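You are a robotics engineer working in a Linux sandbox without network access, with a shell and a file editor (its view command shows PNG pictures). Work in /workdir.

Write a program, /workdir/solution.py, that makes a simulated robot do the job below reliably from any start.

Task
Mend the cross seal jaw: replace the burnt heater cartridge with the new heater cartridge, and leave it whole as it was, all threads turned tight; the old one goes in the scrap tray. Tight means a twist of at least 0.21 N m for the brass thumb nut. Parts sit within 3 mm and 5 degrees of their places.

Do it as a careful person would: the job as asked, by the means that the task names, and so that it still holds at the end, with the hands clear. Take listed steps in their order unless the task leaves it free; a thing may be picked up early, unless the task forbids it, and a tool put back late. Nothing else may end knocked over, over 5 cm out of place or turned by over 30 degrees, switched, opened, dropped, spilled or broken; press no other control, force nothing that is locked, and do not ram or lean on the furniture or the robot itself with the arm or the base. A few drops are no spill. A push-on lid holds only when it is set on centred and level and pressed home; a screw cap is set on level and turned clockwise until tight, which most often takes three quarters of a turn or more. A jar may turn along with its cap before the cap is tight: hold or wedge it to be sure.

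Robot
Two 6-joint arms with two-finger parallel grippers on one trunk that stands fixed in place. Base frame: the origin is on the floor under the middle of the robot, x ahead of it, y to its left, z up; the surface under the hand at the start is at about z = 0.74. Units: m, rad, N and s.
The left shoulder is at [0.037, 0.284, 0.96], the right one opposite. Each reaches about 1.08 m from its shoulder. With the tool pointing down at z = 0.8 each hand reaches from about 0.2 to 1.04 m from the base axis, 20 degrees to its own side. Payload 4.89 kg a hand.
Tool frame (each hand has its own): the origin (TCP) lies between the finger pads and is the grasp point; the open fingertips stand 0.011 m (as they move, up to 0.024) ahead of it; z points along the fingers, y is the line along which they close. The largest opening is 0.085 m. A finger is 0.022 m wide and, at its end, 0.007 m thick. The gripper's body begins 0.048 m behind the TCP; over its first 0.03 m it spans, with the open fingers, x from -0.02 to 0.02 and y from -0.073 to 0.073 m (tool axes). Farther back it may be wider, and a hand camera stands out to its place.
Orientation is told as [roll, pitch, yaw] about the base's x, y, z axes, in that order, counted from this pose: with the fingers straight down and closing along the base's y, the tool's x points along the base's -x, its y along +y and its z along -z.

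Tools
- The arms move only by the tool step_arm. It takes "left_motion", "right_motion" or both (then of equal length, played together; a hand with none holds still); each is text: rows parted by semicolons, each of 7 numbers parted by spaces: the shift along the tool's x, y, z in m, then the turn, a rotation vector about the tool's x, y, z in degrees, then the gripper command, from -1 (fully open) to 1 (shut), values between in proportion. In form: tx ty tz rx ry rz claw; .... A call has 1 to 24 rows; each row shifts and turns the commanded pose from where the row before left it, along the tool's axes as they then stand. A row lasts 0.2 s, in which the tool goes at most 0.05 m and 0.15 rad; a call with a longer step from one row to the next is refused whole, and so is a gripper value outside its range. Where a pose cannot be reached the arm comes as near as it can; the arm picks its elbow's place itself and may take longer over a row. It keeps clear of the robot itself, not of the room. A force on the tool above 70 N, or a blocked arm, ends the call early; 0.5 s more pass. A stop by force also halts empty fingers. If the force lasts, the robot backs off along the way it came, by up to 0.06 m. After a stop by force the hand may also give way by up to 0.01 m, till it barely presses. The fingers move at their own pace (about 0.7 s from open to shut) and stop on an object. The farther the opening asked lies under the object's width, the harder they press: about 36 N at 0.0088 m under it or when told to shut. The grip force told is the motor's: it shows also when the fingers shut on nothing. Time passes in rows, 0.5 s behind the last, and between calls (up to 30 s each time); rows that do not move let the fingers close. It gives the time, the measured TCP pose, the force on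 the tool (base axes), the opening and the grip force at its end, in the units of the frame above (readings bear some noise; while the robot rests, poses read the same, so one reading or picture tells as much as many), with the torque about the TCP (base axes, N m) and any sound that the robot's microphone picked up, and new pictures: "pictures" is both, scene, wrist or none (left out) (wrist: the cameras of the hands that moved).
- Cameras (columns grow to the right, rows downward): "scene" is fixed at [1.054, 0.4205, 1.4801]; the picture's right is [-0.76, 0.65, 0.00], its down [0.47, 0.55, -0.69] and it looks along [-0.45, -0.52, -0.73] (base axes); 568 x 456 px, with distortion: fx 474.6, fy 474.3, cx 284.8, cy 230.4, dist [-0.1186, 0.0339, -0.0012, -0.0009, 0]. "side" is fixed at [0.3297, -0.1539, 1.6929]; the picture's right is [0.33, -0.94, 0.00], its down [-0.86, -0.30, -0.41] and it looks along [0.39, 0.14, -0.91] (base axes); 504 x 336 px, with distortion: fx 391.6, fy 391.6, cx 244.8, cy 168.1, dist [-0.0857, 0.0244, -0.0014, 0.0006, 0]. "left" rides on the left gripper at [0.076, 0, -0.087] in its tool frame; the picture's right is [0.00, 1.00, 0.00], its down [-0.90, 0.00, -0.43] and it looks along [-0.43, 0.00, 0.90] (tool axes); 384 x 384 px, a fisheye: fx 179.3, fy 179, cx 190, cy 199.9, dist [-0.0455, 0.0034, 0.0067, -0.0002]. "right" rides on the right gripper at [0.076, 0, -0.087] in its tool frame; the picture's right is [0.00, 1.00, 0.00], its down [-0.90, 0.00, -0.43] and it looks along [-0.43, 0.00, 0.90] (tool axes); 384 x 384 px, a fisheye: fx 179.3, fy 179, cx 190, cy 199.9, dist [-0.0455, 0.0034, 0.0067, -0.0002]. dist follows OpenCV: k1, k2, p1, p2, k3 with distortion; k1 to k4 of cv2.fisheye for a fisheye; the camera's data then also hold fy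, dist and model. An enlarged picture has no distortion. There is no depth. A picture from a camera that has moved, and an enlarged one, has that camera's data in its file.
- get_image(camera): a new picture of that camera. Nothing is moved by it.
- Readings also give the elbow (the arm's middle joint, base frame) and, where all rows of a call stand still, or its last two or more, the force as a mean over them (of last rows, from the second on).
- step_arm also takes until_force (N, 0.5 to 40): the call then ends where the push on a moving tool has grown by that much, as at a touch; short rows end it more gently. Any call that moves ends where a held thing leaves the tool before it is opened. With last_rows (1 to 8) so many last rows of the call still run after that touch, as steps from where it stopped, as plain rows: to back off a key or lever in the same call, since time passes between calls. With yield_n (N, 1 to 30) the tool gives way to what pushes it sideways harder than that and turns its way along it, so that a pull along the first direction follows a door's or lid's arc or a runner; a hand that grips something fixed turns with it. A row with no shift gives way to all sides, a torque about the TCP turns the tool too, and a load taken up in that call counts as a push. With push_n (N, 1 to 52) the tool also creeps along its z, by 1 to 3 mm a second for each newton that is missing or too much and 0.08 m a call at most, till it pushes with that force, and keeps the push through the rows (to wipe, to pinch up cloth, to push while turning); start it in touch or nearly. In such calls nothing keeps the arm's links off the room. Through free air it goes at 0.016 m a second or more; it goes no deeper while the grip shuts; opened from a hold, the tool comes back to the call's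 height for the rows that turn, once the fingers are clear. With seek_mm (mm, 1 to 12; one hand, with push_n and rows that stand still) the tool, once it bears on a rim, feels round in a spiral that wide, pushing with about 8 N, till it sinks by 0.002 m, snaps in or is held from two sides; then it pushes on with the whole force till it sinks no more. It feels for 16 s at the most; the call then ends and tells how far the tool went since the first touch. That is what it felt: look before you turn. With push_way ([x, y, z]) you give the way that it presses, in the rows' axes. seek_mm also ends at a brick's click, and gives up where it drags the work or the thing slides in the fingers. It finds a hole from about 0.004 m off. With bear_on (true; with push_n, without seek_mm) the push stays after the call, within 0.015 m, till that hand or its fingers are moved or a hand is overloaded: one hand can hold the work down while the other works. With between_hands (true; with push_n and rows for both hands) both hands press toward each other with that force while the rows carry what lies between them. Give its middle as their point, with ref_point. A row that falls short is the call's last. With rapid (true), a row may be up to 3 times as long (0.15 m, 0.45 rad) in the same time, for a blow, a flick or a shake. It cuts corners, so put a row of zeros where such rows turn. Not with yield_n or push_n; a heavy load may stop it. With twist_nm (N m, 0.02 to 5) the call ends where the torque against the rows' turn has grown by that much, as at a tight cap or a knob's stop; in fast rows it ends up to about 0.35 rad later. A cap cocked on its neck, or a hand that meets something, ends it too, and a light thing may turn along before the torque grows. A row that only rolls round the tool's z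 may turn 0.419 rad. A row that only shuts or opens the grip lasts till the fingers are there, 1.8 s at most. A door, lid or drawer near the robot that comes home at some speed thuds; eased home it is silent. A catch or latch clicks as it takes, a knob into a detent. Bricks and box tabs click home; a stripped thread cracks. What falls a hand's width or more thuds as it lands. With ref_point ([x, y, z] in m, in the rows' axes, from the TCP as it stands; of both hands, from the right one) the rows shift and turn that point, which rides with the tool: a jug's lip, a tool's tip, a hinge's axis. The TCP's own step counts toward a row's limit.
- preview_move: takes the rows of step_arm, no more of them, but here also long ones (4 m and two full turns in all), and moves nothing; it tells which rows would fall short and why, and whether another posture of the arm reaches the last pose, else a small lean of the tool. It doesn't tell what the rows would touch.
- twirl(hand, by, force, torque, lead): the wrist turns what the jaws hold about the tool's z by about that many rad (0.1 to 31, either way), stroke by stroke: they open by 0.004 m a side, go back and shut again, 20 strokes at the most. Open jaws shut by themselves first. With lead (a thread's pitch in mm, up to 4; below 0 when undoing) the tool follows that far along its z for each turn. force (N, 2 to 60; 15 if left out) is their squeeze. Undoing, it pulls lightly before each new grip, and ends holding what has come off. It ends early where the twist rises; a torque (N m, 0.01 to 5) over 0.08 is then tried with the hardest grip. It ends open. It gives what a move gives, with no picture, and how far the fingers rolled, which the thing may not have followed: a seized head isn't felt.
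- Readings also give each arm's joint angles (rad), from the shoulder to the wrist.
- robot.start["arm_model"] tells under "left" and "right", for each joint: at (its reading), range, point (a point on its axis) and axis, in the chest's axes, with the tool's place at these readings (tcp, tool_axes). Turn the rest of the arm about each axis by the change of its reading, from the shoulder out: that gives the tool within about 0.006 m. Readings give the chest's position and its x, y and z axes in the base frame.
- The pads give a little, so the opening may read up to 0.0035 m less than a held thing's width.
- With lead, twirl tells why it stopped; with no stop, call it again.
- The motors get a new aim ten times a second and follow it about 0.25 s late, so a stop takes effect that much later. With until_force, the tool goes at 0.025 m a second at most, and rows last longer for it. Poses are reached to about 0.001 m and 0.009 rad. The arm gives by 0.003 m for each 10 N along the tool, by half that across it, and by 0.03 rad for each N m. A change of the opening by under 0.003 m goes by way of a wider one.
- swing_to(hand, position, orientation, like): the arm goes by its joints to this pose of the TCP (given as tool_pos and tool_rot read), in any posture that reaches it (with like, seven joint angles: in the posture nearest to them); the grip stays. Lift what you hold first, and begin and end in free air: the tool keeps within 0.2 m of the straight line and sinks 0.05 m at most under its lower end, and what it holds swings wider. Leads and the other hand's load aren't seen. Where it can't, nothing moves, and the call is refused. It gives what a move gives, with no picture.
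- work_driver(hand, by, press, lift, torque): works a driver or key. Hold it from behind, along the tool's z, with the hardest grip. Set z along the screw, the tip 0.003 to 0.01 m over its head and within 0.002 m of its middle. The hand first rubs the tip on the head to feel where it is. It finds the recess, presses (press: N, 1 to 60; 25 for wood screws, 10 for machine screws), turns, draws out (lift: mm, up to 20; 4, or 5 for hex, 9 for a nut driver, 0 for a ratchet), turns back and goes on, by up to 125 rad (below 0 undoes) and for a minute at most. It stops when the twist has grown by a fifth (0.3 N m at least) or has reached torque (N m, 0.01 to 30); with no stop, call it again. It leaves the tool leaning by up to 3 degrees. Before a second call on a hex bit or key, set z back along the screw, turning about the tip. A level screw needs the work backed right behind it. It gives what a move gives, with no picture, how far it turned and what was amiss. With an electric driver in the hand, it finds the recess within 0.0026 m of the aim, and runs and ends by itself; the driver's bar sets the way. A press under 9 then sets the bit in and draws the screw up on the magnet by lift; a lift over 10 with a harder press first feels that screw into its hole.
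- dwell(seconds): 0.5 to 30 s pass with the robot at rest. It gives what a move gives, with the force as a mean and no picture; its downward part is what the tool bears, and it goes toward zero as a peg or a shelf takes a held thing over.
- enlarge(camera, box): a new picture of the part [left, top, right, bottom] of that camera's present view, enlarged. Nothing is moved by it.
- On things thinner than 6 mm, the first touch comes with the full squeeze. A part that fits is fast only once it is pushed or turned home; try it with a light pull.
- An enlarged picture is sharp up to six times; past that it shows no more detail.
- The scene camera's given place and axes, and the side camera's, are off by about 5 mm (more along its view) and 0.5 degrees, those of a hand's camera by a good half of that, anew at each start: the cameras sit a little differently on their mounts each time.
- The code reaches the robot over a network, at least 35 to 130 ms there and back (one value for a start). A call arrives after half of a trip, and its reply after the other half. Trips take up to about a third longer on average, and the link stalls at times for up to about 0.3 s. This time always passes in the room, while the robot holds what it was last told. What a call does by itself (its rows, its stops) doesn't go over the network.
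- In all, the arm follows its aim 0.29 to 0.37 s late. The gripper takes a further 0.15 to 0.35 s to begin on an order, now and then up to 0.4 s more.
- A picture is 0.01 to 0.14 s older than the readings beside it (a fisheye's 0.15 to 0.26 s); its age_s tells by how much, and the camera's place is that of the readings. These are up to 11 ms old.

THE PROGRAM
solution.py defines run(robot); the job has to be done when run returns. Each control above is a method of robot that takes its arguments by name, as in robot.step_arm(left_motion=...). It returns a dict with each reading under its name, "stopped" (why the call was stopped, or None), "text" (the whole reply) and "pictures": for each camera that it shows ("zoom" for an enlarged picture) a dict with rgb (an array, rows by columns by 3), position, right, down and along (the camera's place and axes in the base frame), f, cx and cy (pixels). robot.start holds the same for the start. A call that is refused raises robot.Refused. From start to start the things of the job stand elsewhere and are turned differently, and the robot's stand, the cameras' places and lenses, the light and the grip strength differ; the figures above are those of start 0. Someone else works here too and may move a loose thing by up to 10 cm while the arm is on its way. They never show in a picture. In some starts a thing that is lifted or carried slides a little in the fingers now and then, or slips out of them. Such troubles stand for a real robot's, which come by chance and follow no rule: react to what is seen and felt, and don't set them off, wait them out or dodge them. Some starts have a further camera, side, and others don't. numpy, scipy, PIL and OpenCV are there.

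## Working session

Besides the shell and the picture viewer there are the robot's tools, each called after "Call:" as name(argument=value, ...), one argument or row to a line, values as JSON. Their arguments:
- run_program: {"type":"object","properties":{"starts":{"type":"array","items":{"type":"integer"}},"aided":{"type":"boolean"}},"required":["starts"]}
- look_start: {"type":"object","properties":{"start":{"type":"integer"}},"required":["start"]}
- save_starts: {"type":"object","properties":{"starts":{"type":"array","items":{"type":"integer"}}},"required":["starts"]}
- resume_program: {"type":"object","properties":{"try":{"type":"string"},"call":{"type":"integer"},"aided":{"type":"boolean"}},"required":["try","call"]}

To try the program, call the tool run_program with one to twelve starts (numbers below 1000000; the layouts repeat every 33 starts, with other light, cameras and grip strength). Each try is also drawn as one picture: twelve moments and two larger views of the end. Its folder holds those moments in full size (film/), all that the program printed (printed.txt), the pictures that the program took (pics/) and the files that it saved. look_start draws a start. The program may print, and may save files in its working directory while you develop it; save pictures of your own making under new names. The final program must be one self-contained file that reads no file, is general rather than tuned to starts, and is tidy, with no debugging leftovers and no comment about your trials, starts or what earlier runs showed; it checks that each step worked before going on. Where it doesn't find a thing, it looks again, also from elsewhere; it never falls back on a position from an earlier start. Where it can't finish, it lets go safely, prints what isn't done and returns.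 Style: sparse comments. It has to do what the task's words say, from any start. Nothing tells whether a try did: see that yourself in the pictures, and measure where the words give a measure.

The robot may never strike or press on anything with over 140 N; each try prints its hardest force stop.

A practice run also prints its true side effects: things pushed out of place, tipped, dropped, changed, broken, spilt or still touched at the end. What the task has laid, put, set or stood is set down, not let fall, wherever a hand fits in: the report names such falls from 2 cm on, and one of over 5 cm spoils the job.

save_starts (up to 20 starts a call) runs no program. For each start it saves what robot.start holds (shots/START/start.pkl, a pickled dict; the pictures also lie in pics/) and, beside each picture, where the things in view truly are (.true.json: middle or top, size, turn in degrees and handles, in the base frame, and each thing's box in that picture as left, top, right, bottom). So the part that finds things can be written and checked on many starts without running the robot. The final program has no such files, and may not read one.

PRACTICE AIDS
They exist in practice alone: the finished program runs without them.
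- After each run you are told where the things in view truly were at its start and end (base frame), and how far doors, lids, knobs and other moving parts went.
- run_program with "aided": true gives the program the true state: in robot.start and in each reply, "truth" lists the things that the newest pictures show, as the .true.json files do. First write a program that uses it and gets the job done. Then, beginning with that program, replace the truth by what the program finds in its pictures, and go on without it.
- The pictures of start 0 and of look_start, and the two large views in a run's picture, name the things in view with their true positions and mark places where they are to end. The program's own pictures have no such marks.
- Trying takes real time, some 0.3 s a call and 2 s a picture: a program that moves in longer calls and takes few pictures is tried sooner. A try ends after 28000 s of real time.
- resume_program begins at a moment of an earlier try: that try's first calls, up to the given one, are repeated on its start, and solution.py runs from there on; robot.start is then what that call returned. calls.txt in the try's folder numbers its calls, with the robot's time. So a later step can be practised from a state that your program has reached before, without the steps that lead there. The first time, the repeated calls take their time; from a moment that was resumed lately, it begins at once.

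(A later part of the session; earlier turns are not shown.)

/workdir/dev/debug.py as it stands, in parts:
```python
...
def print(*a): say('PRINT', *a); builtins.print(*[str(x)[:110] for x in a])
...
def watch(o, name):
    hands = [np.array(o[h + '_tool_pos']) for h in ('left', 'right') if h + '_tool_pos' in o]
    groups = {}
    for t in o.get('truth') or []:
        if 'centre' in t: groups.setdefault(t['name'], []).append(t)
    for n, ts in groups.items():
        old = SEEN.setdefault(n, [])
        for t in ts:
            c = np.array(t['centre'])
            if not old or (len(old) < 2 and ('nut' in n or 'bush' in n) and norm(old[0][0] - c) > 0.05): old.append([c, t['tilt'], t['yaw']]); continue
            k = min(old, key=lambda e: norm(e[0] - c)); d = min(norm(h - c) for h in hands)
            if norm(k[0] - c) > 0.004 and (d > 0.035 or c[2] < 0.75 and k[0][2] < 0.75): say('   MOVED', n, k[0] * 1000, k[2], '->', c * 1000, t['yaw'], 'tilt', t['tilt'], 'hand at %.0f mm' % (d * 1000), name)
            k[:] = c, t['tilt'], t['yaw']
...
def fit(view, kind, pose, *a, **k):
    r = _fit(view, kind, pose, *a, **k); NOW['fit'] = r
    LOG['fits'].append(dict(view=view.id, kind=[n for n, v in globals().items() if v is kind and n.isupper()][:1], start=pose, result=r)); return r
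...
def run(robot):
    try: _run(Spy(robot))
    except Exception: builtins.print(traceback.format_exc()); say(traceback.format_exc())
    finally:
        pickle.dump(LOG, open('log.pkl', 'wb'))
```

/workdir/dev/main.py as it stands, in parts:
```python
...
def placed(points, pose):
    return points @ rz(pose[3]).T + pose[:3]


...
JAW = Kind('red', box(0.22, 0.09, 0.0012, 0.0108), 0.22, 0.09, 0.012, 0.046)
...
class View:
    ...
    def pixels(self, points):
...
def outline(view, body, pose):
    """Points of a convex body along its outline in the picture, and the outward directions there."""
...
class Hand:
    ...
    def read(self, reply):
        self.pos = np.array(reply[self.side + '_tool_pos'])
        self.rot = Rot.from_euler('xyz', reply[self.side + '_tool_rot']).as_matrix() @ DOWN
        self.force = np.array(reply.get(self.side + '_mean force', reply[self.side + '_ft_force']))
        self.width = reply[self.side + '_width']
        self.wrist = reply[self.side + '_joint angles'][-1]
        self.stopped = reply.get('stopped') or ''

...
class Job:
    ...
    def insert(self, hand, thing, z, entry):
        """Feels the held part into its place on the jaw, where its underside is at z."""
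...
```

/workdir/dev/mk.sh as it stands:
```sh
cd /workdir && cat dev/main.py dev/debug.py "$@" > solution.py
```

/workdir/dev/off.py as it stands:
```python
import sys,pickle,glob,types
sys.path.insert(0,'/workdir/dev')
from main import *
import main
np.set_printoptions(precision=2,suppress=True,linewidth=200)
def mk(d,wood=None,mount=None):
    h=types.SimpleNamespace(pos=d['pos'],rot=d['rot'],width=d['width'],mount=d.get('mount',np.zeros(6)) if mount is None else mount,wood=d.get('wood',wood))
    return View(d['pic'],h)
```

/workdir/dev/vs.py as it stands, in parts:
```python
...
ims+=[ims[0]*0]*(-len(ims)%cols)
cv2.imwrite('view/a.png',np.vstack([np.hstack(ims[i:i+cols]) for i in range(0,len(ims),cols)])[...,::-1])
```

Call:
run_program(
  starts=[0,110,35,38],
  aided=true,
)

```text
start 0: the program ran to its end; ended at 4 s after 3 calls; force stops 0; side effects: none; picture: runs/022_start0/film.png
truly, at the start (base frame, m): spare jaw block middle [0.658, 0.058, 0.78], turned -164.0 degrees; new heater cartridge middle [0.725, 0.19, 0.746], turned -22.0 degrees; ribbed crimp bar middle [0.658, 0.058, 0.784], turned -164.0 degrees; ceramic bush middle [0.723, 0.077, 0.798], turned -164.0 degrees; ceramic bush middle [0.592, 0.04, 0.798], turned -164.0 degrees; brass thumb nut middle [0.723, 0.077, 0.814], turned -164.0 degrees; brass thumb nut middle [0.592, 0.04, 0.814], turned -164.0 degrees; scrap tray top [0.795, -0.2, 0.744], turned -90.0 degrees; scrap tray middle [0.795, -0.2, 0.756], turned -90.0 degrees
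truly, at the end (base frame, m): spare jaw block middle [0.658, 0.058, 0.78], turned -164.0 degrees; new heater cartridge middle [0.725, 0.19, 0.746], turned -22.0 degrees; ribbed crimp bar middle [0.658, 0.058, 0.784], turned -164.0 degrees; ceramic bush middle [0.723, 0.077, 0.798], turned -164.0 degrees; ceramic bush middle [0.592, 0.04, 0.798], turned -164.0 degrees; brass thumb nut middle [0.723, 0.077, 0.814], turned -164.0 degrees; brass thumb nut middle [0.592, 0.04, 0.814], turned -164.0 degrees; scrap tray top [0.795, -0.2, 0.744], turned -90.0 degrees; jaw leaflet middle [1.02, -0.025, 0.873], turned -88.0 degrees
Traceback (most recent call last):
  File "solution.py", line 892, in run
    try: _run(Spy(robot))
         ~~~~^^^^^^^^^^^^
  File "solution.py", line 790, in run
    job.attempt(*steps[0][1:])
    ~~~~~~~~~~~^^^^^^^^^^^^^^^
  File "solution.py", line 888, in attempt
    say('==', step.__name__, *[t.name for t in a]); return _attempt(job, step, *a)
                                                           ~~~~~~~~^^^^^^^^^^^^^^^
  File "solution.py", line 768, in attempt
    return step(*args)
  File "solution.py", line 497, in survey
    view = self.overlook(self.left, place)
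  File "solution.py", line 438, in overlook
    view = hand.picture()
  File "solution.py", line 404, in picture
    self.lens = View(self.robot.get_image(camera=self.side)['pictures'][self.side], self)
                     ~~~~~~~~~~~~~~~~~~~~^^^^^^^^^^^^^^^^^^
  File "solution.py", line 830, in call
    st = o.get('stopped') or ''; watch(o, name)
                                 ~~~~~^^^^^^^^^
  File "solution.py", line 821, in watch
    k = min(old, key=lambda e: norm(e[0] - c)); d = min(norm(h - c) for h in hands)
                                                    ~~~^^^^^^^^^^^^^^^^^^^^^^^^^^^^
ValueError: min() iterable argument is empty

start 110: the program ran to its end; ended at 4 s after 3 calls; force stops 0; side effects: none; picture: runs/022_start110/film.png
truly, at the start (base frame, m): spare jaw block middle [0.793, 0.077, 0.78], turned -73.0 degrees; new heater cartridge middle [0.637, 0.045, 0.746], turned -143.0 degrees; ribbed crimp bar middle [0.793, 0.077, 0.784], turned -73.0 degrees; ceramic bush middle [0.772, 0.142, 0.798], turned -73.0 degrees; ceramic bush middle [0.813, 0.013, 0.798], turned -73.0 degrees; brass thumb nut middle [0.772, 0.142, 0.814], turned -73.0 degrees; brass thumb nut middle [0.813, 0.013, 0.814], turned -73.0 degrees; scrap tray top [0.745, -0.2, 0.744], turned -90.0 degrees; scrap tray middle [0.745, -0.2, 0.756], turned -90.0 degrees
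truly, at the end (base frame, m): spare jaw block middle [0.793, 0.077, 0.78], turned -73.0 degrees; new heater cartridge middle [0.637, 0.045, 0.746], turned -143.0 degrees; ribbed crimp bar middle [0.793, 0.077, 0.784], turned -73.0 degrees; ceramic bush middle [0.772, 0.142, 0.798], turned -73.0 degrees; ceramic bush middle [0.813, 0.013, 0.798], turned -73.0 degrees; brass thumb nut middle [0.772, 0.142, 0.814], turned -73.0 degrees; brass thumb nut middle [0.813, 0.013, 0.814], turned -73.0 degrees; scrap tray top [0.745, -0.2, 0.744], turned -90.0 degrees; jaw leaflet middle [1.028, 0.174, 0.873], turned -97.0 degrees; scrap tray middle [0.745, -0.2, 0.756], turned -90.0 degrees
Traceback (most recent call last):
  File "solution.py", line 892, in run
    try: _run(Spy(robot))
         ~~~~^^^^^^^^^^^^
  File "solution.py", line 790, in run
    job.attempt(*steps[0][1:])
    ~~~~~~~~~~~^^^^^^^^^^^^^^^
  File "solution.py", line 888, in attempt
    say('==', step.__name__, *[t.name for t in a]); return _attempt(job, step, *a)
                                                           ~~~~~~~~^^^^^^^^^^^^^^^
  File "solution.py", line 768, in attempt
    return step(*args)
  File "solution.py", line 497, in survey
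    view = self.overlook(self.left, place)
  File "solution.py", line 438, in overlook
    view = hand.picture()
  File "solution.py", line 404, in picture
    self.lens = View(self.robot.get_image(camera=self.side)['pictures'][self.side], self)
                     ~~~~~~~~~~~~~~~~~~~~^^^^^^^^^^^^^^^^^^
  File "solution.py", line 830, in call
    st = o.get('stopped') or ''; watch(o, name)
                                 ~~~~~^^^^^^^^^
  File "solution.py", line 821, in watch
    k = min(old, key=lambda e: norm(e[0] - c)); d = min(norm(h - c) for h in hands)
                                                    ~~~^^^^^^^^^^^^^^^^^^^^^^^^^^^^
ValueError: min() iterable argument is empty

start 35: the program ran to its end; ended at 3 s after 3 calls; force stops 0; side effects: none; picture: runs/022_start35/film.png
truly, at the start (base frame, m): spare jaw block middle [0.871, -0.044, 0.78], turned -131.0 degrees; new heater cartridge middle [0.775, 0.228, 0.746], turned 105.0 degrees; ribbed crimp bar middle [0.871, -0.044, 0.784], turned -131.0 degrees; ceramic bush middle [0.916, 0.007, 0.798], turned -131.0 degrees; ceramic bush middle [0.826, -0.095, 0.798], turned -131.0 degrees; brass thumb nut middle [0.916, 0.007, 0.814], turned -131.0 degrees; brass thumb nut middle [0.826, -0.095, 0.814], turned -131.0 degrees; scrap tray top [0.895, -0.3, 0.744], turned -90.0 degrees; scrap tray middle [0.895, -0.3, 0.756], turned -90.0 degrees
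truly, at the end (base frame, m): spare jaw block middle [0.871, -0.044, 0.78], turned -131.0 degrees; new heater cartridge middle [0.775, 0.228, 0.746], turned 105.0 degrees; ribbed crimp bar middle [0.871, -0.044, 0.784], turned -131.0 degrees; ceramic bush middle [0.916, 0.007, 0.798], turned -131.0 degrees; ceramic bush middle [0.826, -0.095, 0.798], turned -131.0 degrees; brass thumb nut middle [0.916, 0.007, 0.814], turned -131.0 degrees; brass thumb nut middle [0.826, -0.095, 0.814], turned -131.0 degrees; scrap tray top [0.895, -0.3, 0.744], turned -90.0 degrees
Traceback (most recent call last):
  File "solution.py", line 892, in run
    try: _run(Spy(robot))
         ~~~~^^^^^^^^^^^^
  File "solution.py", line 790, in run
    job.attempt(*steps[0][1:])
    ~~~~~~~~~~~^^^^^^^^^^^^^^^
  File "solution.py", line 888, in attempt
    say('==', step.__name__, *[t.name for t in a]); return _attempt(job, step, *a)
                                                           ~~~~~~~~^^^^^^^^^^^^^^^
  File "solution.py", line 768, in attempt
    return step(*args)
  File "solution.py", line 497, in survey
    view = self.overlook(self.left, place)
  File "solution.py", line 438, in overlook
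    view = hand.picture()
  File "solution.py", line 404, in picture
    self.lens = View(self.robot.get_image(camera=self.side)['pictures'][self.side], self)
                     ~~~~~~~~~~~~~~~~~~~~^^^^^^^^^^^^^^^^^^
  File "solution.py", line 830, in call
    st = o.get('stopped') or ''; watch(o, name)
                                 ~~~~~^^^^^^^^^
  File "solution.py", line 821, in watch
    k = min(old, key=lambda e: norm(e[0] - c)); d = min(norm(h - c) for h in hands)
                                                    ~~~^^^^^^^^^^^^^^^^^^^^^^^^^^^^
ValueError: min() iterable argument is empty

start 38: the program ran to its end; ended at 5 s after 3 calls; force stops 0; side effects: none; picture: runs/022_start38/film.png
truly, at the start (base frame, m): spare jaw block middle [0.708, 0.211, 0.78], turned -45.0 degrees; new heater cartridge middle [0.707, 0.447, 0.746], turned 142.0 degrees; ribbed crimp bar middle [0.708, 0.211, 0.784], turned -45.0 degrees; ceramic bush middle [0.66, 0.259, 0.798], turned -45.0 degrees; ceramic bush middle [0.756, 0.162, 0.798], turned -45.0 degrees; brass thumb nut middle [0.66, 0.259, 0.814], turned -45.0 degrees; brass thumb nut middle [0.756, 0.162, 0.814], turned -45.0 degrees; scrap tray top [0.706, -0.039, 0.744], turned 179.0 degrees; scrap tray middle [0.706, -0.039, 0.756], turned 179.0 degrees; jaw leaflet middle [0.983, 0.195, 0.873], turned -75.0 degrees
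truly, at the end (base frame, m): spare jaw block middle [0.708, 0.211, 0.78], turned -45.0 degrees; new heater cartridge middle [0.707, 0.447, 0.746], turned 142.0 degrees; ribbed crimp bar middle [0.708, 0.211, 0.784], turned -45.0 degrees; ceramic bush middle [0.66, 0.259, 0.798], turned -45.0 degrees; ceramic bush middle [0.756, 0.162, 0.798], turned -45.0 degrees; brass thumb nut middle [0.66, 0.259, 0.814], turned -45.0 degrees; brass thumb nut middle [0.756, 0.162, 0.814], turned -45.0 degrees; scrap tray top [0.706, -0.039, 0.744], turned 179.0 degrees; scrap tray middle [0.706, -0.039, 0.756], turned 179.0 degrees; jaw leaflet middle [0.983, 0.195, 0.873], turned -75.0 degrees
Traceback (most recent call last):
  File "solution.py", line 892, in run
    try: _run(Spy(robot))
         ~~~~^^^^^^^^^^^^
  File "solution.py", line 790, in run
    job.attempt(*steps[0][1:])
    ~~~~~~~~~~~^^^^^^^^^^^^^^^
  File "solution.py", line 888, in attempt
    say('==', step.__name__, *[t.name for t in a]); return _attempt(job, step, *a)
                                                           ~~~~~~~~^^^^^^^^^^^^^^^
  File "solution.py", line 768, in attempt
    return step(*args)
  File "solution.py", line 497, in survey
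    view = self.overlook(self.left, place)
  File "solution.py", line 438, in overlook
    view = hand.picture()
  File "solution.py", line 404, in picture
    self.lens = View(self.robot.get_image(camera=self.side)['pictures'][self.side], self)
                     ~~~~~~~~~~~~~~~~~~~~^^^^^^^^^^^^^^^^^^
  File "solution.py", line 830, in call
    st = o.get('stopped') or ''; watch(o, name)
                                 ~~~~~^^^^^^^^^
  File "solution.py", line 821, in watch
    k = min(old, key=lambda e: norm(e[0] - c)); d = min(norm(h - c) for h in hands)
                                                    ~~~^^^^^^^^^^^^^^^^^^^^^^^^^^^^
ValueError: min() iterable argument is empty
```

```bash
cd /workdir && python3 - <<'EOF'
s=open('dev/debug.py').read()
s=s.replace("if h + '_tool_pos' in o]\n","if h + '_tool_pos' in o]\n    if not hands: return\n")
s=s.replace("builtins.print(traceback.format_exc()); say","builtins.print('CRASH', traceback.format_exc().strip().split('\\n')[-1]); say")
open('dev/debug.py','w').write(s)
EOF
sh dev/mk.sh
```

```text
(no output)
```

Call:
run_program(
  starts=[0,110,35,38],
  aided=true,
)

```text
start 0: the program ran to its end; ended at 809 s after 483 calls; force stops 0; side effects: none; picture: runs/023_start0/film.png
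truly, at the start (base frame, m): spare jaw block middle [0.658, 0.058, 0.78], turned -164.0 degrees; new heater cartridge middle [0.725, 0.19, 0.746], turned -22.0 degrees; ribbed crimp bar middle [0.658, 0.058, 0.784], turned -164.0 degrees; ceramic bush middle [0.723, 0.077, 0.798], turned -164.0 degrees; ceramic bush middle [0.592, 0.04, 0.798], turned -164.0 degrees; brass thumb nut middle [0.723, 0.077, 0.814], turned -164.0 degrees; brass thumb nut middle [0.592, 0.04, 0.814], turned -164.0 degrees; scrap tray top [0.795, -0.2, 0.744], turned -90.0 degrees; scrap tray middle [0.795, -0.2, 0.756], turned -90.0 degrees
truly, at the end (base frame, m): spare jaw block middle [0.657, 0.059, 0.78], turned -164.0 degrees; new heater cartridge middle [0.657, 0.059, 0.779], turned 16.0 degrees; ribbed crimp bar middle [0.658, 0.059, 0.784], turned -165.0 degrees; ceramic bush middle [0.723, 0.078, 0.798], turned -164.0 degrees; ceramic bush middle [0.591, 0.041, 0.798], turned -164.0 degrees; brass thumb nut middle [0.723, 0.077, 0.814], turned 24.0 degrees; brass thumb nut middle [0.592, 0.04, 0.814], turned 21.0 degrees; burnt heater cartridge middle [0.792, -0.201, 0.75], turned -90.0 degrees; scrap tray top [0.795, -0.2, 0.744], turned -90.0 degrees
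Done: the new cartridge is in, both nuts are tight, the burnt one is in the scrap tray.

start 110: the program ran to its end; ended at 1267 s after 943 calls; force stops 0; side effects: none; picture: runs/023_start110/film.png
truly, at the start (base frame, m): spare jaw block middle [0.793, 0.077, 0.78], turned -73.0 degrees; new heater cartridge middle [0.637, 0.045, 0.746], turned -143.0 degrees; ribbed crimp bar middle [0.793, 0.077, 0.784], turned -73.0 degrees; ceramic bush middle [0.772, 0.142, 0.798], turned -73.0 degrees; ceramic bush middle [0.813, 0.013, 0.798], turned -73.0 degrees; brass thumb nut middle [0.772, 0.142, 0.814], turned -73.0 degrees; brass thumb nut middle [0.813, 0.013, 0.814], turned -73.0 degrees; scrap tray top [0.745, -0.2, 0.744], turned -90.0 degrees; scrap tray middle [0.745, -0.2, 0.756], turned -90.0 degrees
truly, at the end (base frame, m): spare jaw block middle [0.791, 0.078, 0.78], turned -72.0 degrees; new heater cartridge middle [0.794, 0.068, 0.78], turned 109.0 degrees; ribbed crimp bar middle [0.604, 0.081, 0.748], turned -71.0 degrees; ceramic bush middle [0.66, 0.14, 0.748], turned -72.0 degrees; ceramic bush middle [0.639, -0.054, 0.748], turned -72.0 degrees; brass thumb nut middle [0.745, 0.24, 0.748], turned 44.0 degrees; brass thumb nut middle [0.711, -0.016, 0.748], turned 51.0 degrees; burnt heater cartridge middle [0.746, -0.202, 0.75], turned 90.0 degrees; scrap tray top [0.745, -0.2, 0.744], turned -90.0 degrees; scrap tray middle [0.745, -0.2, 0.756], turned -90.0 degrees
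the new cartridge slipped out of the fingers; trying again
the way of the left hand was blocked; trying again
the crimp bar did not go into its place; trying again
the crimp bar did not go into its place; trying again
the crimp bar did not go into its place; trying again
the crimp bar did not go into its place; trying again
the crimp bar did not go into its place; trying again
the crimp bar did not go into its place; trying again
Stopped: it went wrong again and again. Not done: fit the crimp bar; fit the ceramic bush; fit the ceramic bus

start 35: the program ran to its end; ended at 104 s after 84 calls; force stops 0; side effects: none; picture: runs/023_start35/film.png
truly, at the start (base frame, m): spare jaw block middle [0.871, -0.044, 0.78], turned -131.0 degrees; new heater cartridge middle [0.775, 0.228, 0.746], turned 105.0 degrees; ribbed crimp bar middle [0.871, -0.044, 0.784], turned -131.0 degrees; ceramic bush middle [0.916, 0.007, 0.798], turned -131.0 degrees; ceramic bush middle [0.826, -0.095, 0.798], turned -131.0 degrees; brass thumb nut middle [0.916, 0.007, 0.814], turned -131.0 degrees; brass thumb nut middle [0.826, -0.095, 0.814], turned -131.0 degrees; scrap tray top [0.895, -0.3, 0.744], turned -90.0 degrees; scrap tray middle [0.895, -0.3, 0.756], turned -90.0 degrees
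truly, at the end (base frame, m): spare jaw block middle [0.871, -0.044, 0.78], turned -131.0 degrees; new heater cartridge middle [0.775, 0.228, 0.746], turned 105.0 degrees; ribbed crimp bar middle [0.871, -0.044, 0.784], turned -131.0 degrees; ceramic bush middle [0.916, 0.007, 0.798], turned -131.0 degrees; ceramic bush middle [0.826, -0.095, 0.798], turned -131.0 degrees; brass thumb nut middle [0.916, 0.007, 0.814], turned -131.0 degrees; brass thumb nut middle [0.826, -0.095, 0.814], turned -131.0 degrees; scrap tray top [0.895, -0.3, 0.744], turned -90.0 degrees
the fingers met something on the way to the jaw; trying again
the fingers met something on the way to the jaw; trying again
the fingers met something on the way to the jaw; trying again
the fingers met something on the way to the jaw; trying again
the fingers met something on the way to the jaw; trying again
the fingers met something on the way to the jaw; trying again
Stopped: it went wrong again and again. Not done: bring the jaw within reach; take off the thumb nut; take off

start 38: the program ran to its end; ended at 758 s after 471 calls; force stops 0; side effects: none; picture: runs/023_start38/film.png
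truly, at the start (base frame, m): spare jaw block middle [0.708, 0.211, 0.78], turned -45.0 degrees; new heater cartridge middle [0.707, 0.447, 0.746], turned 142.0 degrees; ribbed crimp bar middle [0.708, 0.211, 0.784], turned -45.0 degrees; ceramic bush middle [0.66, 0.259, 0.798], turned -45.0 degrees; ceramic bush middle [0.756, 0.162, 0.798], turned -45.0 degrees; brass thumb nut middle [0.66, 0.259, 0.814], turned -45.0 degrees; brass thumb nut middle [0.756, 0.162, 0.814], turned -45.0 degrees; scrap tray top [0.706, -0.039, 0.744], turned 179.0 degrees; scrap tray middle [0.706, -0.039, 0.756], turned 179.0 degrees; jaw leaflet middle [0.983, 0.195, 0.873], turned -75.0 degrees
truly, at the end (base frame, m): spare jaw block middle [0.707, 0.21, 0.78], turned -45.0 degrees; new heater cartridge middle [0.706, 0.21, 0.779], turned 135.0 degrees; ribbed crimp bar middle [0.708, 0.21, 0.784], turned -45.0 degrees; ceramic bush middle [0.66, 0.258, 0.798], turned -47.0 degrees; ceramic bush middle [0.755, 0.161, 0.798], turned -66.0 degrees; brass thumb nut middle [0.66, 0.259, 0.814], turned 141.0 degrees; brass thumb nut middle [0.755, 0.162, 0.814], turned 150.0 degrees; burnt heater cartridge middle [0.704, -0.04, 0.75], turned -1.0 degrees; scrap tray top [0.706, -0.039, 0.744], turned 179.0 degrees
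the views of the jaw do not agree; trying again
the burnt cartridge slipped out of the fingers; trying again
Done: the new cartridge is in, both nuts are tight, the burnt one is in the scrap tray.
```

```bash
cd /workdir; for s in 0 38; do echo "--- $s"; grep -v "== take\|lifted\|down True\|fast" runs/023_start$s/log.txt | cut -c1-170 | sed -n '1,200p' | awk 'NR<4 || $1>330 || /MOVED|SLID|STOP|PRINT|mount/'; done
```

```text
--- 0
   0.0 == survey
  12.9  see v2 jaw (0.656 0.059 16) q 1.00 moved 3.6 err [1.8 2.1] 0.5 tilt 0 
  30.1 mount [ 0.1 -1.2  6.4] [-0.5 -4.2  3.3] q 0.95
 340.6 == scrap
 343.4  see v15 jaw (0.657 0.059 15) q 0.99 moved 0.5 err [0.3 0.2] -0.2 tilt 0 
 379.7  see v17 burnt cartridge (0.611 0.199 -68) q 1.00 moved 0.9 err [0.6 1.2] 0.2 tilt 0 
 390.4  shut right [610.7 199.  767. ] 0.0125 [-0.1  0.1  0.2]
 398.0  see v18 scrap tray (0.775 -0.201 89) q 0.25 moved 7.5 err [ 0.9 20.3] -0.1 tilt 0 REJECTED
 406.0  see v20 scrap tray (0.794 -0.201 89) q 0.89 moved 4.3 err [0.6 1.2] -0.4 tilt 0 
 407.5  see v21 scrap tray (0.794 -0.201 89) q 0.89 moved 0.3 err [0.9 1.3] -0.3 tilt 0 
 422.3 == put_on new cartridge
 425.3  see v22 new cartridge (0.725 0.191 -22) q 0.66 moved 2.5 err [0.5 0.3] -0.0 tilt 0 
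 436.8  shut left [723.  190.9 768.9] 0.0124 [ 0.1  0.1 -0.1]
 441.8  see v23 jaw (0.657 0.059 15) q 1.00 moved 0.2 err [0.3 0.1] -0.2 tilt 0 
 451.1  sink True dz 0.0 F [ 0.9 -1.1  3.6] in hand [-2.3 -0.1 22.9] tilt 0
 455.2 == put_on crimp bar
 457.2  see v24 crimp bar (0.620 -0.065 15) q 0.89 moved 0.4 err [0.2 0.3] -0.4 tilt 0 
 469.3  shut left [619.7 -64.6 767.5] 0.034 [ 0.  -0.3  0.4]
 473.0  see v25 jaw (0.656 0.059 15) q 0.97 moved 0.3 err [ 0.6 -0.1] -0.3 tilt 0 
 483.6  sink True dz 1.0 F [-1.6  1.3 -0.7] in hand [-0.8  0.4 18.5] tilt 0
 487.9 == put_on ceramic bush
 489.9  see v26 ceramic bush (0.555 0.141 15) q 0.91 moved 1.2 err [0.8 1. ] 0.0 tilt 0 
 500.3  shut left [555.  140.7 766.1] 0.0218 [-0.  -0.2  0. ]
 503.8  see v27 jaw (0.657 0.059 15) q 0.99 moved 0.8 err [-0.1  0.4] -0.2 tilt 0 
 515.0  sink False dz 29.5 F [ 0.2  0.1 -0.3] in hand [-1.8  0.2 18. ] tilt 0
 522.9  sink True dz -1.0 F [ 0.5 -4.1  2.2] in hand [-1.5 -0.1 17.5] tilt 0
 526.7 == put_on ceramic bush
 528.9  see v28 ceramic bush (0.751 -0.025 15) q 0.86 moved 1.1 err [ 1.5 -0. ] 0.0 tilt 0 
 541.4  shut left [750.9 -26.1 765.6] 0.0219 [ 0.1  0.1 -0.2]
 544.9  see v29 jaw (0.656 0.059 15) q 0.90 moved 1.0 err [ 0.7 -0.2] -0.2 tilt 0 
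 553.6  sink True dz -1.0 F [-2.5 -2.   0.8] in hand [-1.5  0.1 17.5] tilt 0
 557.3 == put_on thumb nut
 561.2  see v30 thumb nut (0.494 0.005 68) q 1.00 moved 2.0 err [0.5 0.4] 0.0 tilt 0 
 572.1  shut left [493.6   6.  766.2] 0.0289 [ 0. -0. -0.]
 577.1  see v31 jaw (0.657 0.059 15) q 1.00 moved 0.6 err [0.3 0.2] -0.2 tilt 0 
 589.4  sink False dz 6.1 F [0.  0.2 0.2] in hand [-1.  -0.2 17.3] tilt 0
 595.3  sink True dz -0.7 F [ 2.8 -2.5 -0.2] in hand [ 0.1  0.3 17.5] tilt 0
 682.2  tight z 0.8316
 683.9 == put_on thumb nut
 688.0  see v32 thumb nut (0.818 0.105 68) q 1.00 moved 2.1 err [0.7 0.5] 0.0 tilt 0 
 700.1  shut left [817.5 103.  767. ] 0.0287 [-0.1  0.1  0.3]
 705.1  see v33 jaw (0.656 0.059 15) q 0.90 moved 0.4 err [ 0.6 -0.1] -0.2 tilt 0 
 714.3  sink True dz 0.1 F [1.4 2.4 1.6] in hand [-2.1 -0.  18.3] tilt 0
 802.2  tight z 0.8312
 803.8 == put_back
 803.8 PRINT Done: the new cartridge is in, both nuts are tight, the burnt one is in the scrap tray.
--- 38
   0.0 == survey
  14.7  see v2 jaw (0.710 0.212 -45) q 0.99 moved 2.4 err [-0.2  2. ] -0.3 tilt 0 
  31.9 mount [-0.2 -2.9  1.8] [ 2.8  1.6 -7.4] q 0.24
  31.9 PRINT the views of the jaw do not agree; trying again
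  60.5 mount [ 0.2 -2.4  1.9] [ 4.9  0.  -5.4] q 0.83
 348.1 == scrap
 350.0  see v25 jaw (0.707 0.210 -45) q 0.97 moved 0.3 err [-0.  -0.3] 0.8 tilt 0 
 363.1    STOP stopped in row 11 (left hand): the held thing left the tool; the commanded pose is now the measured one
 363.1 PRINT the burnt cartridge slipped out of the fingers; trying again
 366.6  see v26 jaw (0.707 0.210 -45) q 1.00 moved 0.6 err [-0.1  0.2] 0.7 tilt 0 
 384.9    SLID burnt cartridge [ 1.6  0.3 21.6] -> [ 0.9  0.5 23.9] tilt 30 w 0.0126
 384.9  see v27 scrap tray (0.705 -0.040 0) q 0.91 moved 5.1 err [ 1.  -0.6] 0.4 tilt 0 
 394.2 == put_on new cartridge
 399.1  see v28 new cartridge (0.707 0.447 -37) q 0.94 moved 4.3 err [-0.1  0.2] 0.0 tilt 0 
 409.2  shut left [707.5 447.3 768.2] 0.0125 [-0.1 -0.1  0.1]
 413.1  see v29 jaw (0.707 0.210 -45) q 1.00 moved 0.1 err [-0.1  0.2] 0.8 tilt 0 
 420.1  sink True dz 0.1 F [-0.5  0.4  2.5] in hand [ 0.2  0.5 22.3] tilt 0
 423.8 == put_on crimp bar
 425.6  see v30 crimp bar (0.733 0.332 -45) q 0.98 moved 0.5 err [0.4 0.4] -0.1 tilt 0 
 436.1  shut left [732.5 330.7 766. ] 0.034 [0.1 0.4 0.4]
 439.6  see v31 jaw (0.707 0.210 -45) q 0.97 moved 0.2 err [0.1 0.3] 0.7 tilt 0 
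 450.9  sink True dz -0.4 F [-0.8 -0.4 -0.5] in hand [-0.4  0.1 17.1] tilt 0
 454.5 == put_on ceramic bush
 456.4  see v32 ceramic bush (0.580 0.190 -45) q 0.98 moved 1.4 err [0.7 0.2] 0.0 tilt 0 
 466.0  shut left [579.2 189.5 766.2] 0.0223 [-0.1  0.1  0.1]
 469.4  see v33 jaw (0.708 0.210 -45) q 0.97 moved 0.6 err [-0.5  0.2] 0.7 tilt 0 
 475.9  sink True dz -0.2 F [0.8 2.8 1.8] in hand [-0.8  0.2 18.3] tilt 0
 479.3 == put_on ceramic bush
 481.6  see v34 ceramic bush (0.815 0.080 -45) q 1.00 moved 0.2 err [0.6 0.1] 0.0 tilt 0 
 493.2  shut left [814.7  79.8 765.7] 0.0216 [0.  0.1 0.2]
 496.5  see v35 jaw (0.707 0.209 -45) q 0.96 moved 0.9 err [-0.3 -0.6] 0.6 tilt 0 
 506.9  sink True dz 0.2 F [ 2.5  0.8 -0.6] in hand [-0.4  0.2 17.7] tilt 0
 510.1 == put_on thumb nut
 514.3  see v36 thumb nut (0.589 0.334 68) q 0.99 moved 1.3 err [1.6 0.6] 0.0 tilt 0 
 525.8  shut left [589.9 333.7 765.9] 0.0297 [ 0.  -0.  -0.1]
 530.9  see v37 jaw (0.707 0.210 -45) q 0.97 moved 1.0 err [-0.2  0.3] 0.7 tilt 0 
 541.0  sink True dz -1.0 F [ 3.  -2.1  0.8] in hand [-0.3 -0.3 17.2] tilt 0
 625.7  tight z 0.8309
 627.1 == put_on thumb nut
 630.6  see v38 thumb nut (0.680 0.085 68) q 1.00 moved 1.9 err [1.7 0.5] 0.0 tilt 0 
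 641.4  shut left [680.2  84.1 765.6] 0.0297 [-0.1 -0.1  0.1]
 646.7  see v39 jaw (0.707 0.209 -45) q 0.95 moved 0.9 err [-0.3 -0.6] -0.3 tilt 0 
 659.2  sink False dz 5.2 F [-0.3  0.2 -0.6] in hand [-2.1 -0.2 16.4] tilt 1
 664.8  sink True dz -1.4 F [0.1 0.2 0.1] in hand [-2.1 -0.3 16.8] tilt 0
 752.3  tight z 0.8303
 753.8 == put_back
 753.8 PRINT Done: the new cartridge is in, both nuts are tight, the burnt one is in the scrap tray.
```

```bash
cd /workdir && grep -v "== take\|lifted\|down True\|fast" runs/023_start110/log.txt | cut -c1-190 | awk '($1>380 && $1<640) || /MOVED|SLID|STOP|mount/' | head -60
```

```text
  33.4 mount [-0.8 -1.4  4.1] [  0.8  -7.3 -10.5] q 0.93
 347.6    SLID burnt cartridge [ 1.1  0.1 22.2] -> [ 0.5  0.3 22.8] tilt 0 w 0.0125
 385.3  see v18 scrap tray (0.745 -0.202 89) q 0.89 moved 7.2 err [1.9 0.1] -0.2 tilt 0 
 386.8  see v19 scrap tray (0.745 -0.202 89) q 0.89 moved 0.2 err [ 2.1 -0.1] -0.3 tilt 0 
 401.5 == put_on new cartridge
 406.0  see v20 new cartridge (0.637 0.044 36) q 0.86 moved 6.9 err [ 0.4 -0.4] -0.1 tilt 0 
 407.5  see v21 new cartridge (0.637 0.045 36) q 0.82 moved 0.3 err [ 0.5 -0.1] -0.1 tilt 0 
 420.4  shut left [635.8  43.9 768.6] 0.0124 [ 0.2  0.1 -0.1]
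 424.1    MOVED new heater cartridge [638.  44. 848.] -143.0 -> [637.  43. 747.] 164.0 tilt 4 hand at 123 mm step_arm
 424.1 PRINT the new cartridge slipped out of the fingers; trying again
 424.8    STOP stopped in row 1 (left hand): the held thing left the tool; the commanded pose is now the measured one
 424.8 PRINT the way of the left hand was blocked; trying again
 426.2  see v22 new cartridge (0.628 0.045 -16) q 0.85 moved 8.1 err [ 4.5 -8.1] -0.7 tilt 4 
 429.3  see v23 new cartridge (0.628 0.045 -16) q 0.74 moved 0.5 err [ 9.2 -0.4] -0.0 tilt 4 
 438.9  shut left [629.1  45.3 768.7] 0.0125 [ 0.1 -0.3  0.1]
 444.4  see v24 jaw (0.791 0.077 -71) q 1.00 moved 0.2 err [-0.6 -0.2] 0.5 tilt 0 
 455.2  sink True dz 1.6 F [-0.3  0.4  4.2] in hand [-8.   0.5 22.4] tilt 3
 458.7 == put_on crimp bar
 461.0  see v25 crimp bar (0.830 0.280 -68) q 0.92 moved 0.1 err [ 0.4 -0.2] 0.5 tilt 0 
 473.3  shut left [829.6 279.7 766.4] 0.034 [0.5 0.1 0.3]
 477.4  see v26 jaw (0.791 0.077 -71) q 0.97 moved 0.4 err [-1.1 -0.2] 0.5 tilt 0 
 483.4    SLID crimp bar [ 0.4 -0.5 17.5] -> [-0.2  0.2 17.9] tilt 2 w 0.034
 495.1  sink False dz 8.2 F [-0.4  0.3 -2.8] in hand [ 0.8 -0.1 17.7] tilt 4
 507.9  sink False dz 8.1 F [ 0.1  0.1 -3.1] in hand [ 0.8  0.3 17.6] tilt 5
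 516.9    SLID crimp bar [ 0.9 -0.  17.5] -> [ 0.8  0.1 17.5] tilt 0 w 0.034
 521.6  sink False dz 43.8 F [-0.3 -0.1 -2.7] in hand [ 0.6 -0.6 17.3] tilt 0
 531.6  sink False dz 43.5 F [-0.4  0.5 -2.8] in hand [ 0.4  0.  17. ] tilt 0
 540.6  sink False dz 44.0 F [-0.2 -0.1 -2.5] in hand [ 1.  -0.1 17.5] tilt 0
 550.6  sink False dz 43.9 F [-0.6  0.4 -2.8] in hand [-0.2 -0.1 17.4] tilt 0
 559.5  sink False dz 43.9 F [-0.2  0.1 -4. ] in hand [ 0.1  0.3 17.4] tilt 0
 560.7 PRINT the crimp bar did not go into its place; trying again
 572.6  see v27 crimp bar (0.605 0.080 -71) q 0.93 moved 0.4 err [-0.3 -0.2] 0.9 tilt 0 
 584.6  shut left [604.9  79.9 766.5] 0.034 [0.1 0.  0.1]
 588.5  see v28 jaw (0.791 0.077 -71) q 0.98 moved 0.4 err [-0.8 -0. ] 0.5 tilt 0 
 607.4    SLID crimp bar [-0.4 -0.6 18. ] -> [-0.4 -0.4 17.3] tilt 3 w 0.034
 615.6  sink False dz 8.7 F [-0.7 -0.2 -4.2] in hand [ 0.1 -0.4 18.2] tilt 4
 638.2  sink False dz 8.0 F [-0.4  0.6 -3. ] in hand [ 0.1  0.4 17.5] tilt 4
 643.6    SLID crimp bar [ 0.  -0.  17.8] -> [-0.7 -0.2 18.3] tilt 2 w 0.034
 647.1    SLID crimp bar [-0.7 -0.3 17.8] -> [-0.1 -0.1 17.8] tilt 0 w 0.034
 672.6    SLID crimp bar [-0.3  0.1 17.7] -> [-1.1 -0.  17.7] tilt 7 w 0.034
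 691.6    SLID crimp bar [-1.  -0.2 18.3] -> [-0.2  0.3 17.4] tilt 0 w 0.034
 743.1    SLID crimp bar [ 0.5 -0.4 17.2] -> [-0.  -0.4 17.6] tilt 3 w 0.0341
 753.3    SLID crimp bar [ 0.8 -0.2 17.4] -> [ 0.8 -0.  17.9] tilt 1 w 0.0341
 777.5    SLID crimp bar [-0.2  0.2 17.9] -> [ 0.5 -0.2 17.4] tilt 5 w 0.0341
 796.3    SLID crimp bar [ 0.8 -0.4 17.7] -> [ 1.   0.1 17.9] tilt 1 w 0.0341
 799.7    SLID crimp bar [ 0.4 -0.2 18. ] -> [ 0.2 -0.4 17.4] tilt 3 w 0.0341
 806.6    SLID crimp bar [ 0.1 -0.4 17.5] -> [ 0.1  0.3 17.7] tilt 5 w 0.0341
 827.2    SLID crimp bar [ 0.5  0.3 17.4] -> [ 0.4  0.3 16.9] tilt 0 w 0.0341
 875.1    SLID crimp bar [-0.7  0.2 20.5] -> [ 0.1  0.3 19.8] tilt 5 w 0.0341
 894.5    SLID crimp bar [-0.4  0.1 20.3] -> [-0.4 -0.1 20.4] tilt 1 w 0.0341
 902.1    SLID crimp bar [-0.9  0.1 20.7] -> [-0.7  0.3 20.1] tilt 2 w 0.0341
 905.6    SLID crimp bar [-0.4  0.3 20.2] -> [ 0.   0.1 19.8] tilt 4 w 0.0341
 929.0    SLID crimp bar [-0.8  0.2 20.3] -> [-0.   0.4 19.8] tilt 5 w 0.0341
 944.6    SLID crimp bar [-0.6  0.4 19.9] -> [-0.7 -0.2 20.2] tilt 6 w 0.0341
 994.9    SLID crimp bar [-0.5  0.2 20.1] -> [ 0.   0.3 20. ] tilt 1 w 0.0341
1045.2    SLID crimp bar [-0.9  0.3 18.2] -> [-1.1 -0.3 17.5] tilt 2 w 0.034
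1048.7    SLID crimp bar [-0.9 -0.4 18.2] -> [-0.4  0.  17.1] tilt 5 w 0.034
1077.9    SLID crimp bar [-1.4 -0.  18.1] -> [-0.3 -0.1 17.8] tilt 1 w 0.034
1155.2    SLID crimp bar [-0.1 -0.5 17.5] -> [-0.1  0.2 20.6] tilt 0 w 0.0338
1184.2    SLID crimp bar [-0.3  0.4 20.9] -> [ 0.3  0.1 19.9] tilt 5 w 0.0338
```

```bash
cd /workdir && cat > dev/crop.py <<'EOF'
# crop.py size run:view ... enlarged around the fitted thing
from off import *
size=int(sys.argv[1]); ims=[]; C={}
for a in sys.argv[3:]:
    r,i=a.split(':'); i=int(i)
    L=C.setdefault(r,pickle.load(open(glob.glob(f'runs/{r}/log.pkl')[0],'rb'))); d=L['views'][i]; v=mk(d)
    f=[f for f in L['fits'] if f['view']==i][-1]; k=getattr(main,f['kind'][0]); p=f['result'][0]
    uv=v.pixels(placed(outline(v,k.body,p)[0],p)); c=(uv.max(0)+uv.min(0))/2; h=np.ptp(uv,axis=0).max()*0.7; s=size/2/h
    im=cv2.warpAffine(d['pic']['rgb'],np.array([[s,0,size/2-s*c[0]],[0,s,size/2-s*c[1]]]),(size,size),flags=cv2.INTER_CUBIC)
    for u in (uv[::2]-c)*s+size/2: cv2.circle(im,tuple(np.round(u).astype(int).tolist()),1,(0,255,0),-1)
    cv2.putText(im,a[9:],(3,14),0,0.5,(255,255,0),1); ims.append(im)
cols=int(sys.argv[2]); ims+=[ims[0]*0]*(-len(ims)%cols)
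cv2.imwrite('view/a.png',np.vstack([np.hstack(ims[i:i+cols]) for i in range(0,len(ims),cols)])[...,::-1])
EOF
python3 dev/crop.py 300 5 023_start0:26 023_start0:28 023_start38:32 023_start0:30 023_start38:36 023_start0:22 023_start110:23 023_start0:24 023_start0:18 023_start0:21; python3 - <<'EOF'
import sys; sys.path.insert(0,'dev')
from off import *
L=pickle.load(open('runs/023_start38/log.pkl','rb'))
for a,b in ((3,10),(13,20)):
    for i in range(a,b):
        d=L['views'][i]; v=mk(d,mount=L['views'][25]['mount']); p,q=fit(v,JAW,L['fits'][0]['result'][0]); print(i,d['t'],d['pic']['age_s'],d['pos'],p*1000,round(q,2))
EOF
```

```text
3 17.6 0.23 [0.71 0.21 0.87] [ 707.42  210.16  740.   -786.06] 0.99
4 19.3 0.247 [0.71 0.3  0.9 ] [ 708.04  211.6   740.   -787.16] 0.98
5 21.5 0.255 [0.71 0.12 0.9 ] [ 707.93  210.25  740.   -786.36] 1.0
6 23.3 0.249 [0.71 0.21 0.97] [ 707.45  210.16  740.   -785.11] 0.99
7 26.3 0.229 [0.71 0.21 0.97] [ 707.67  210.52  740.   -784.35] 0.99
8 28.1 0.237 [0.71 0.21 0.87] [ 707.54  210.14  740.   -784.14] 1.0
9 31.9 0.229 [0.71 0.21 0.87] [ 707.31  210.6   740.   -784.23] 1.0
13 46.0 0.233 [0.71 0.21 0.87] [ 707.44  210.24  740.   -785.8 ] 0.99
14 47.8 0.227 [0.71 0.3  0.9 ] [ 707.64  210.55  740.   -787.12] 0.98
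15 50.0 0.232 [0.71 0.12 0.9 ] [ 708.08  210.22  740.   -786.12] 1.0
16 51.8 0.239 [0.71 0.21 0.97] [ 707.64  210.32  740.   -785.31] 0.99
17 54.8 0.243 [0.71 0.21 0.97] [ 707.53  210.3   740.   -784.51] 0.99
18 56.5 0.247 [0.71 0.21 0.87] [ 707.57  210.41  740.   -783.57] 1.0
19 60.5 0.249 [0.71 0.21 0.87] [ 707.29  210.69  740.   -784.11] 1.0
```

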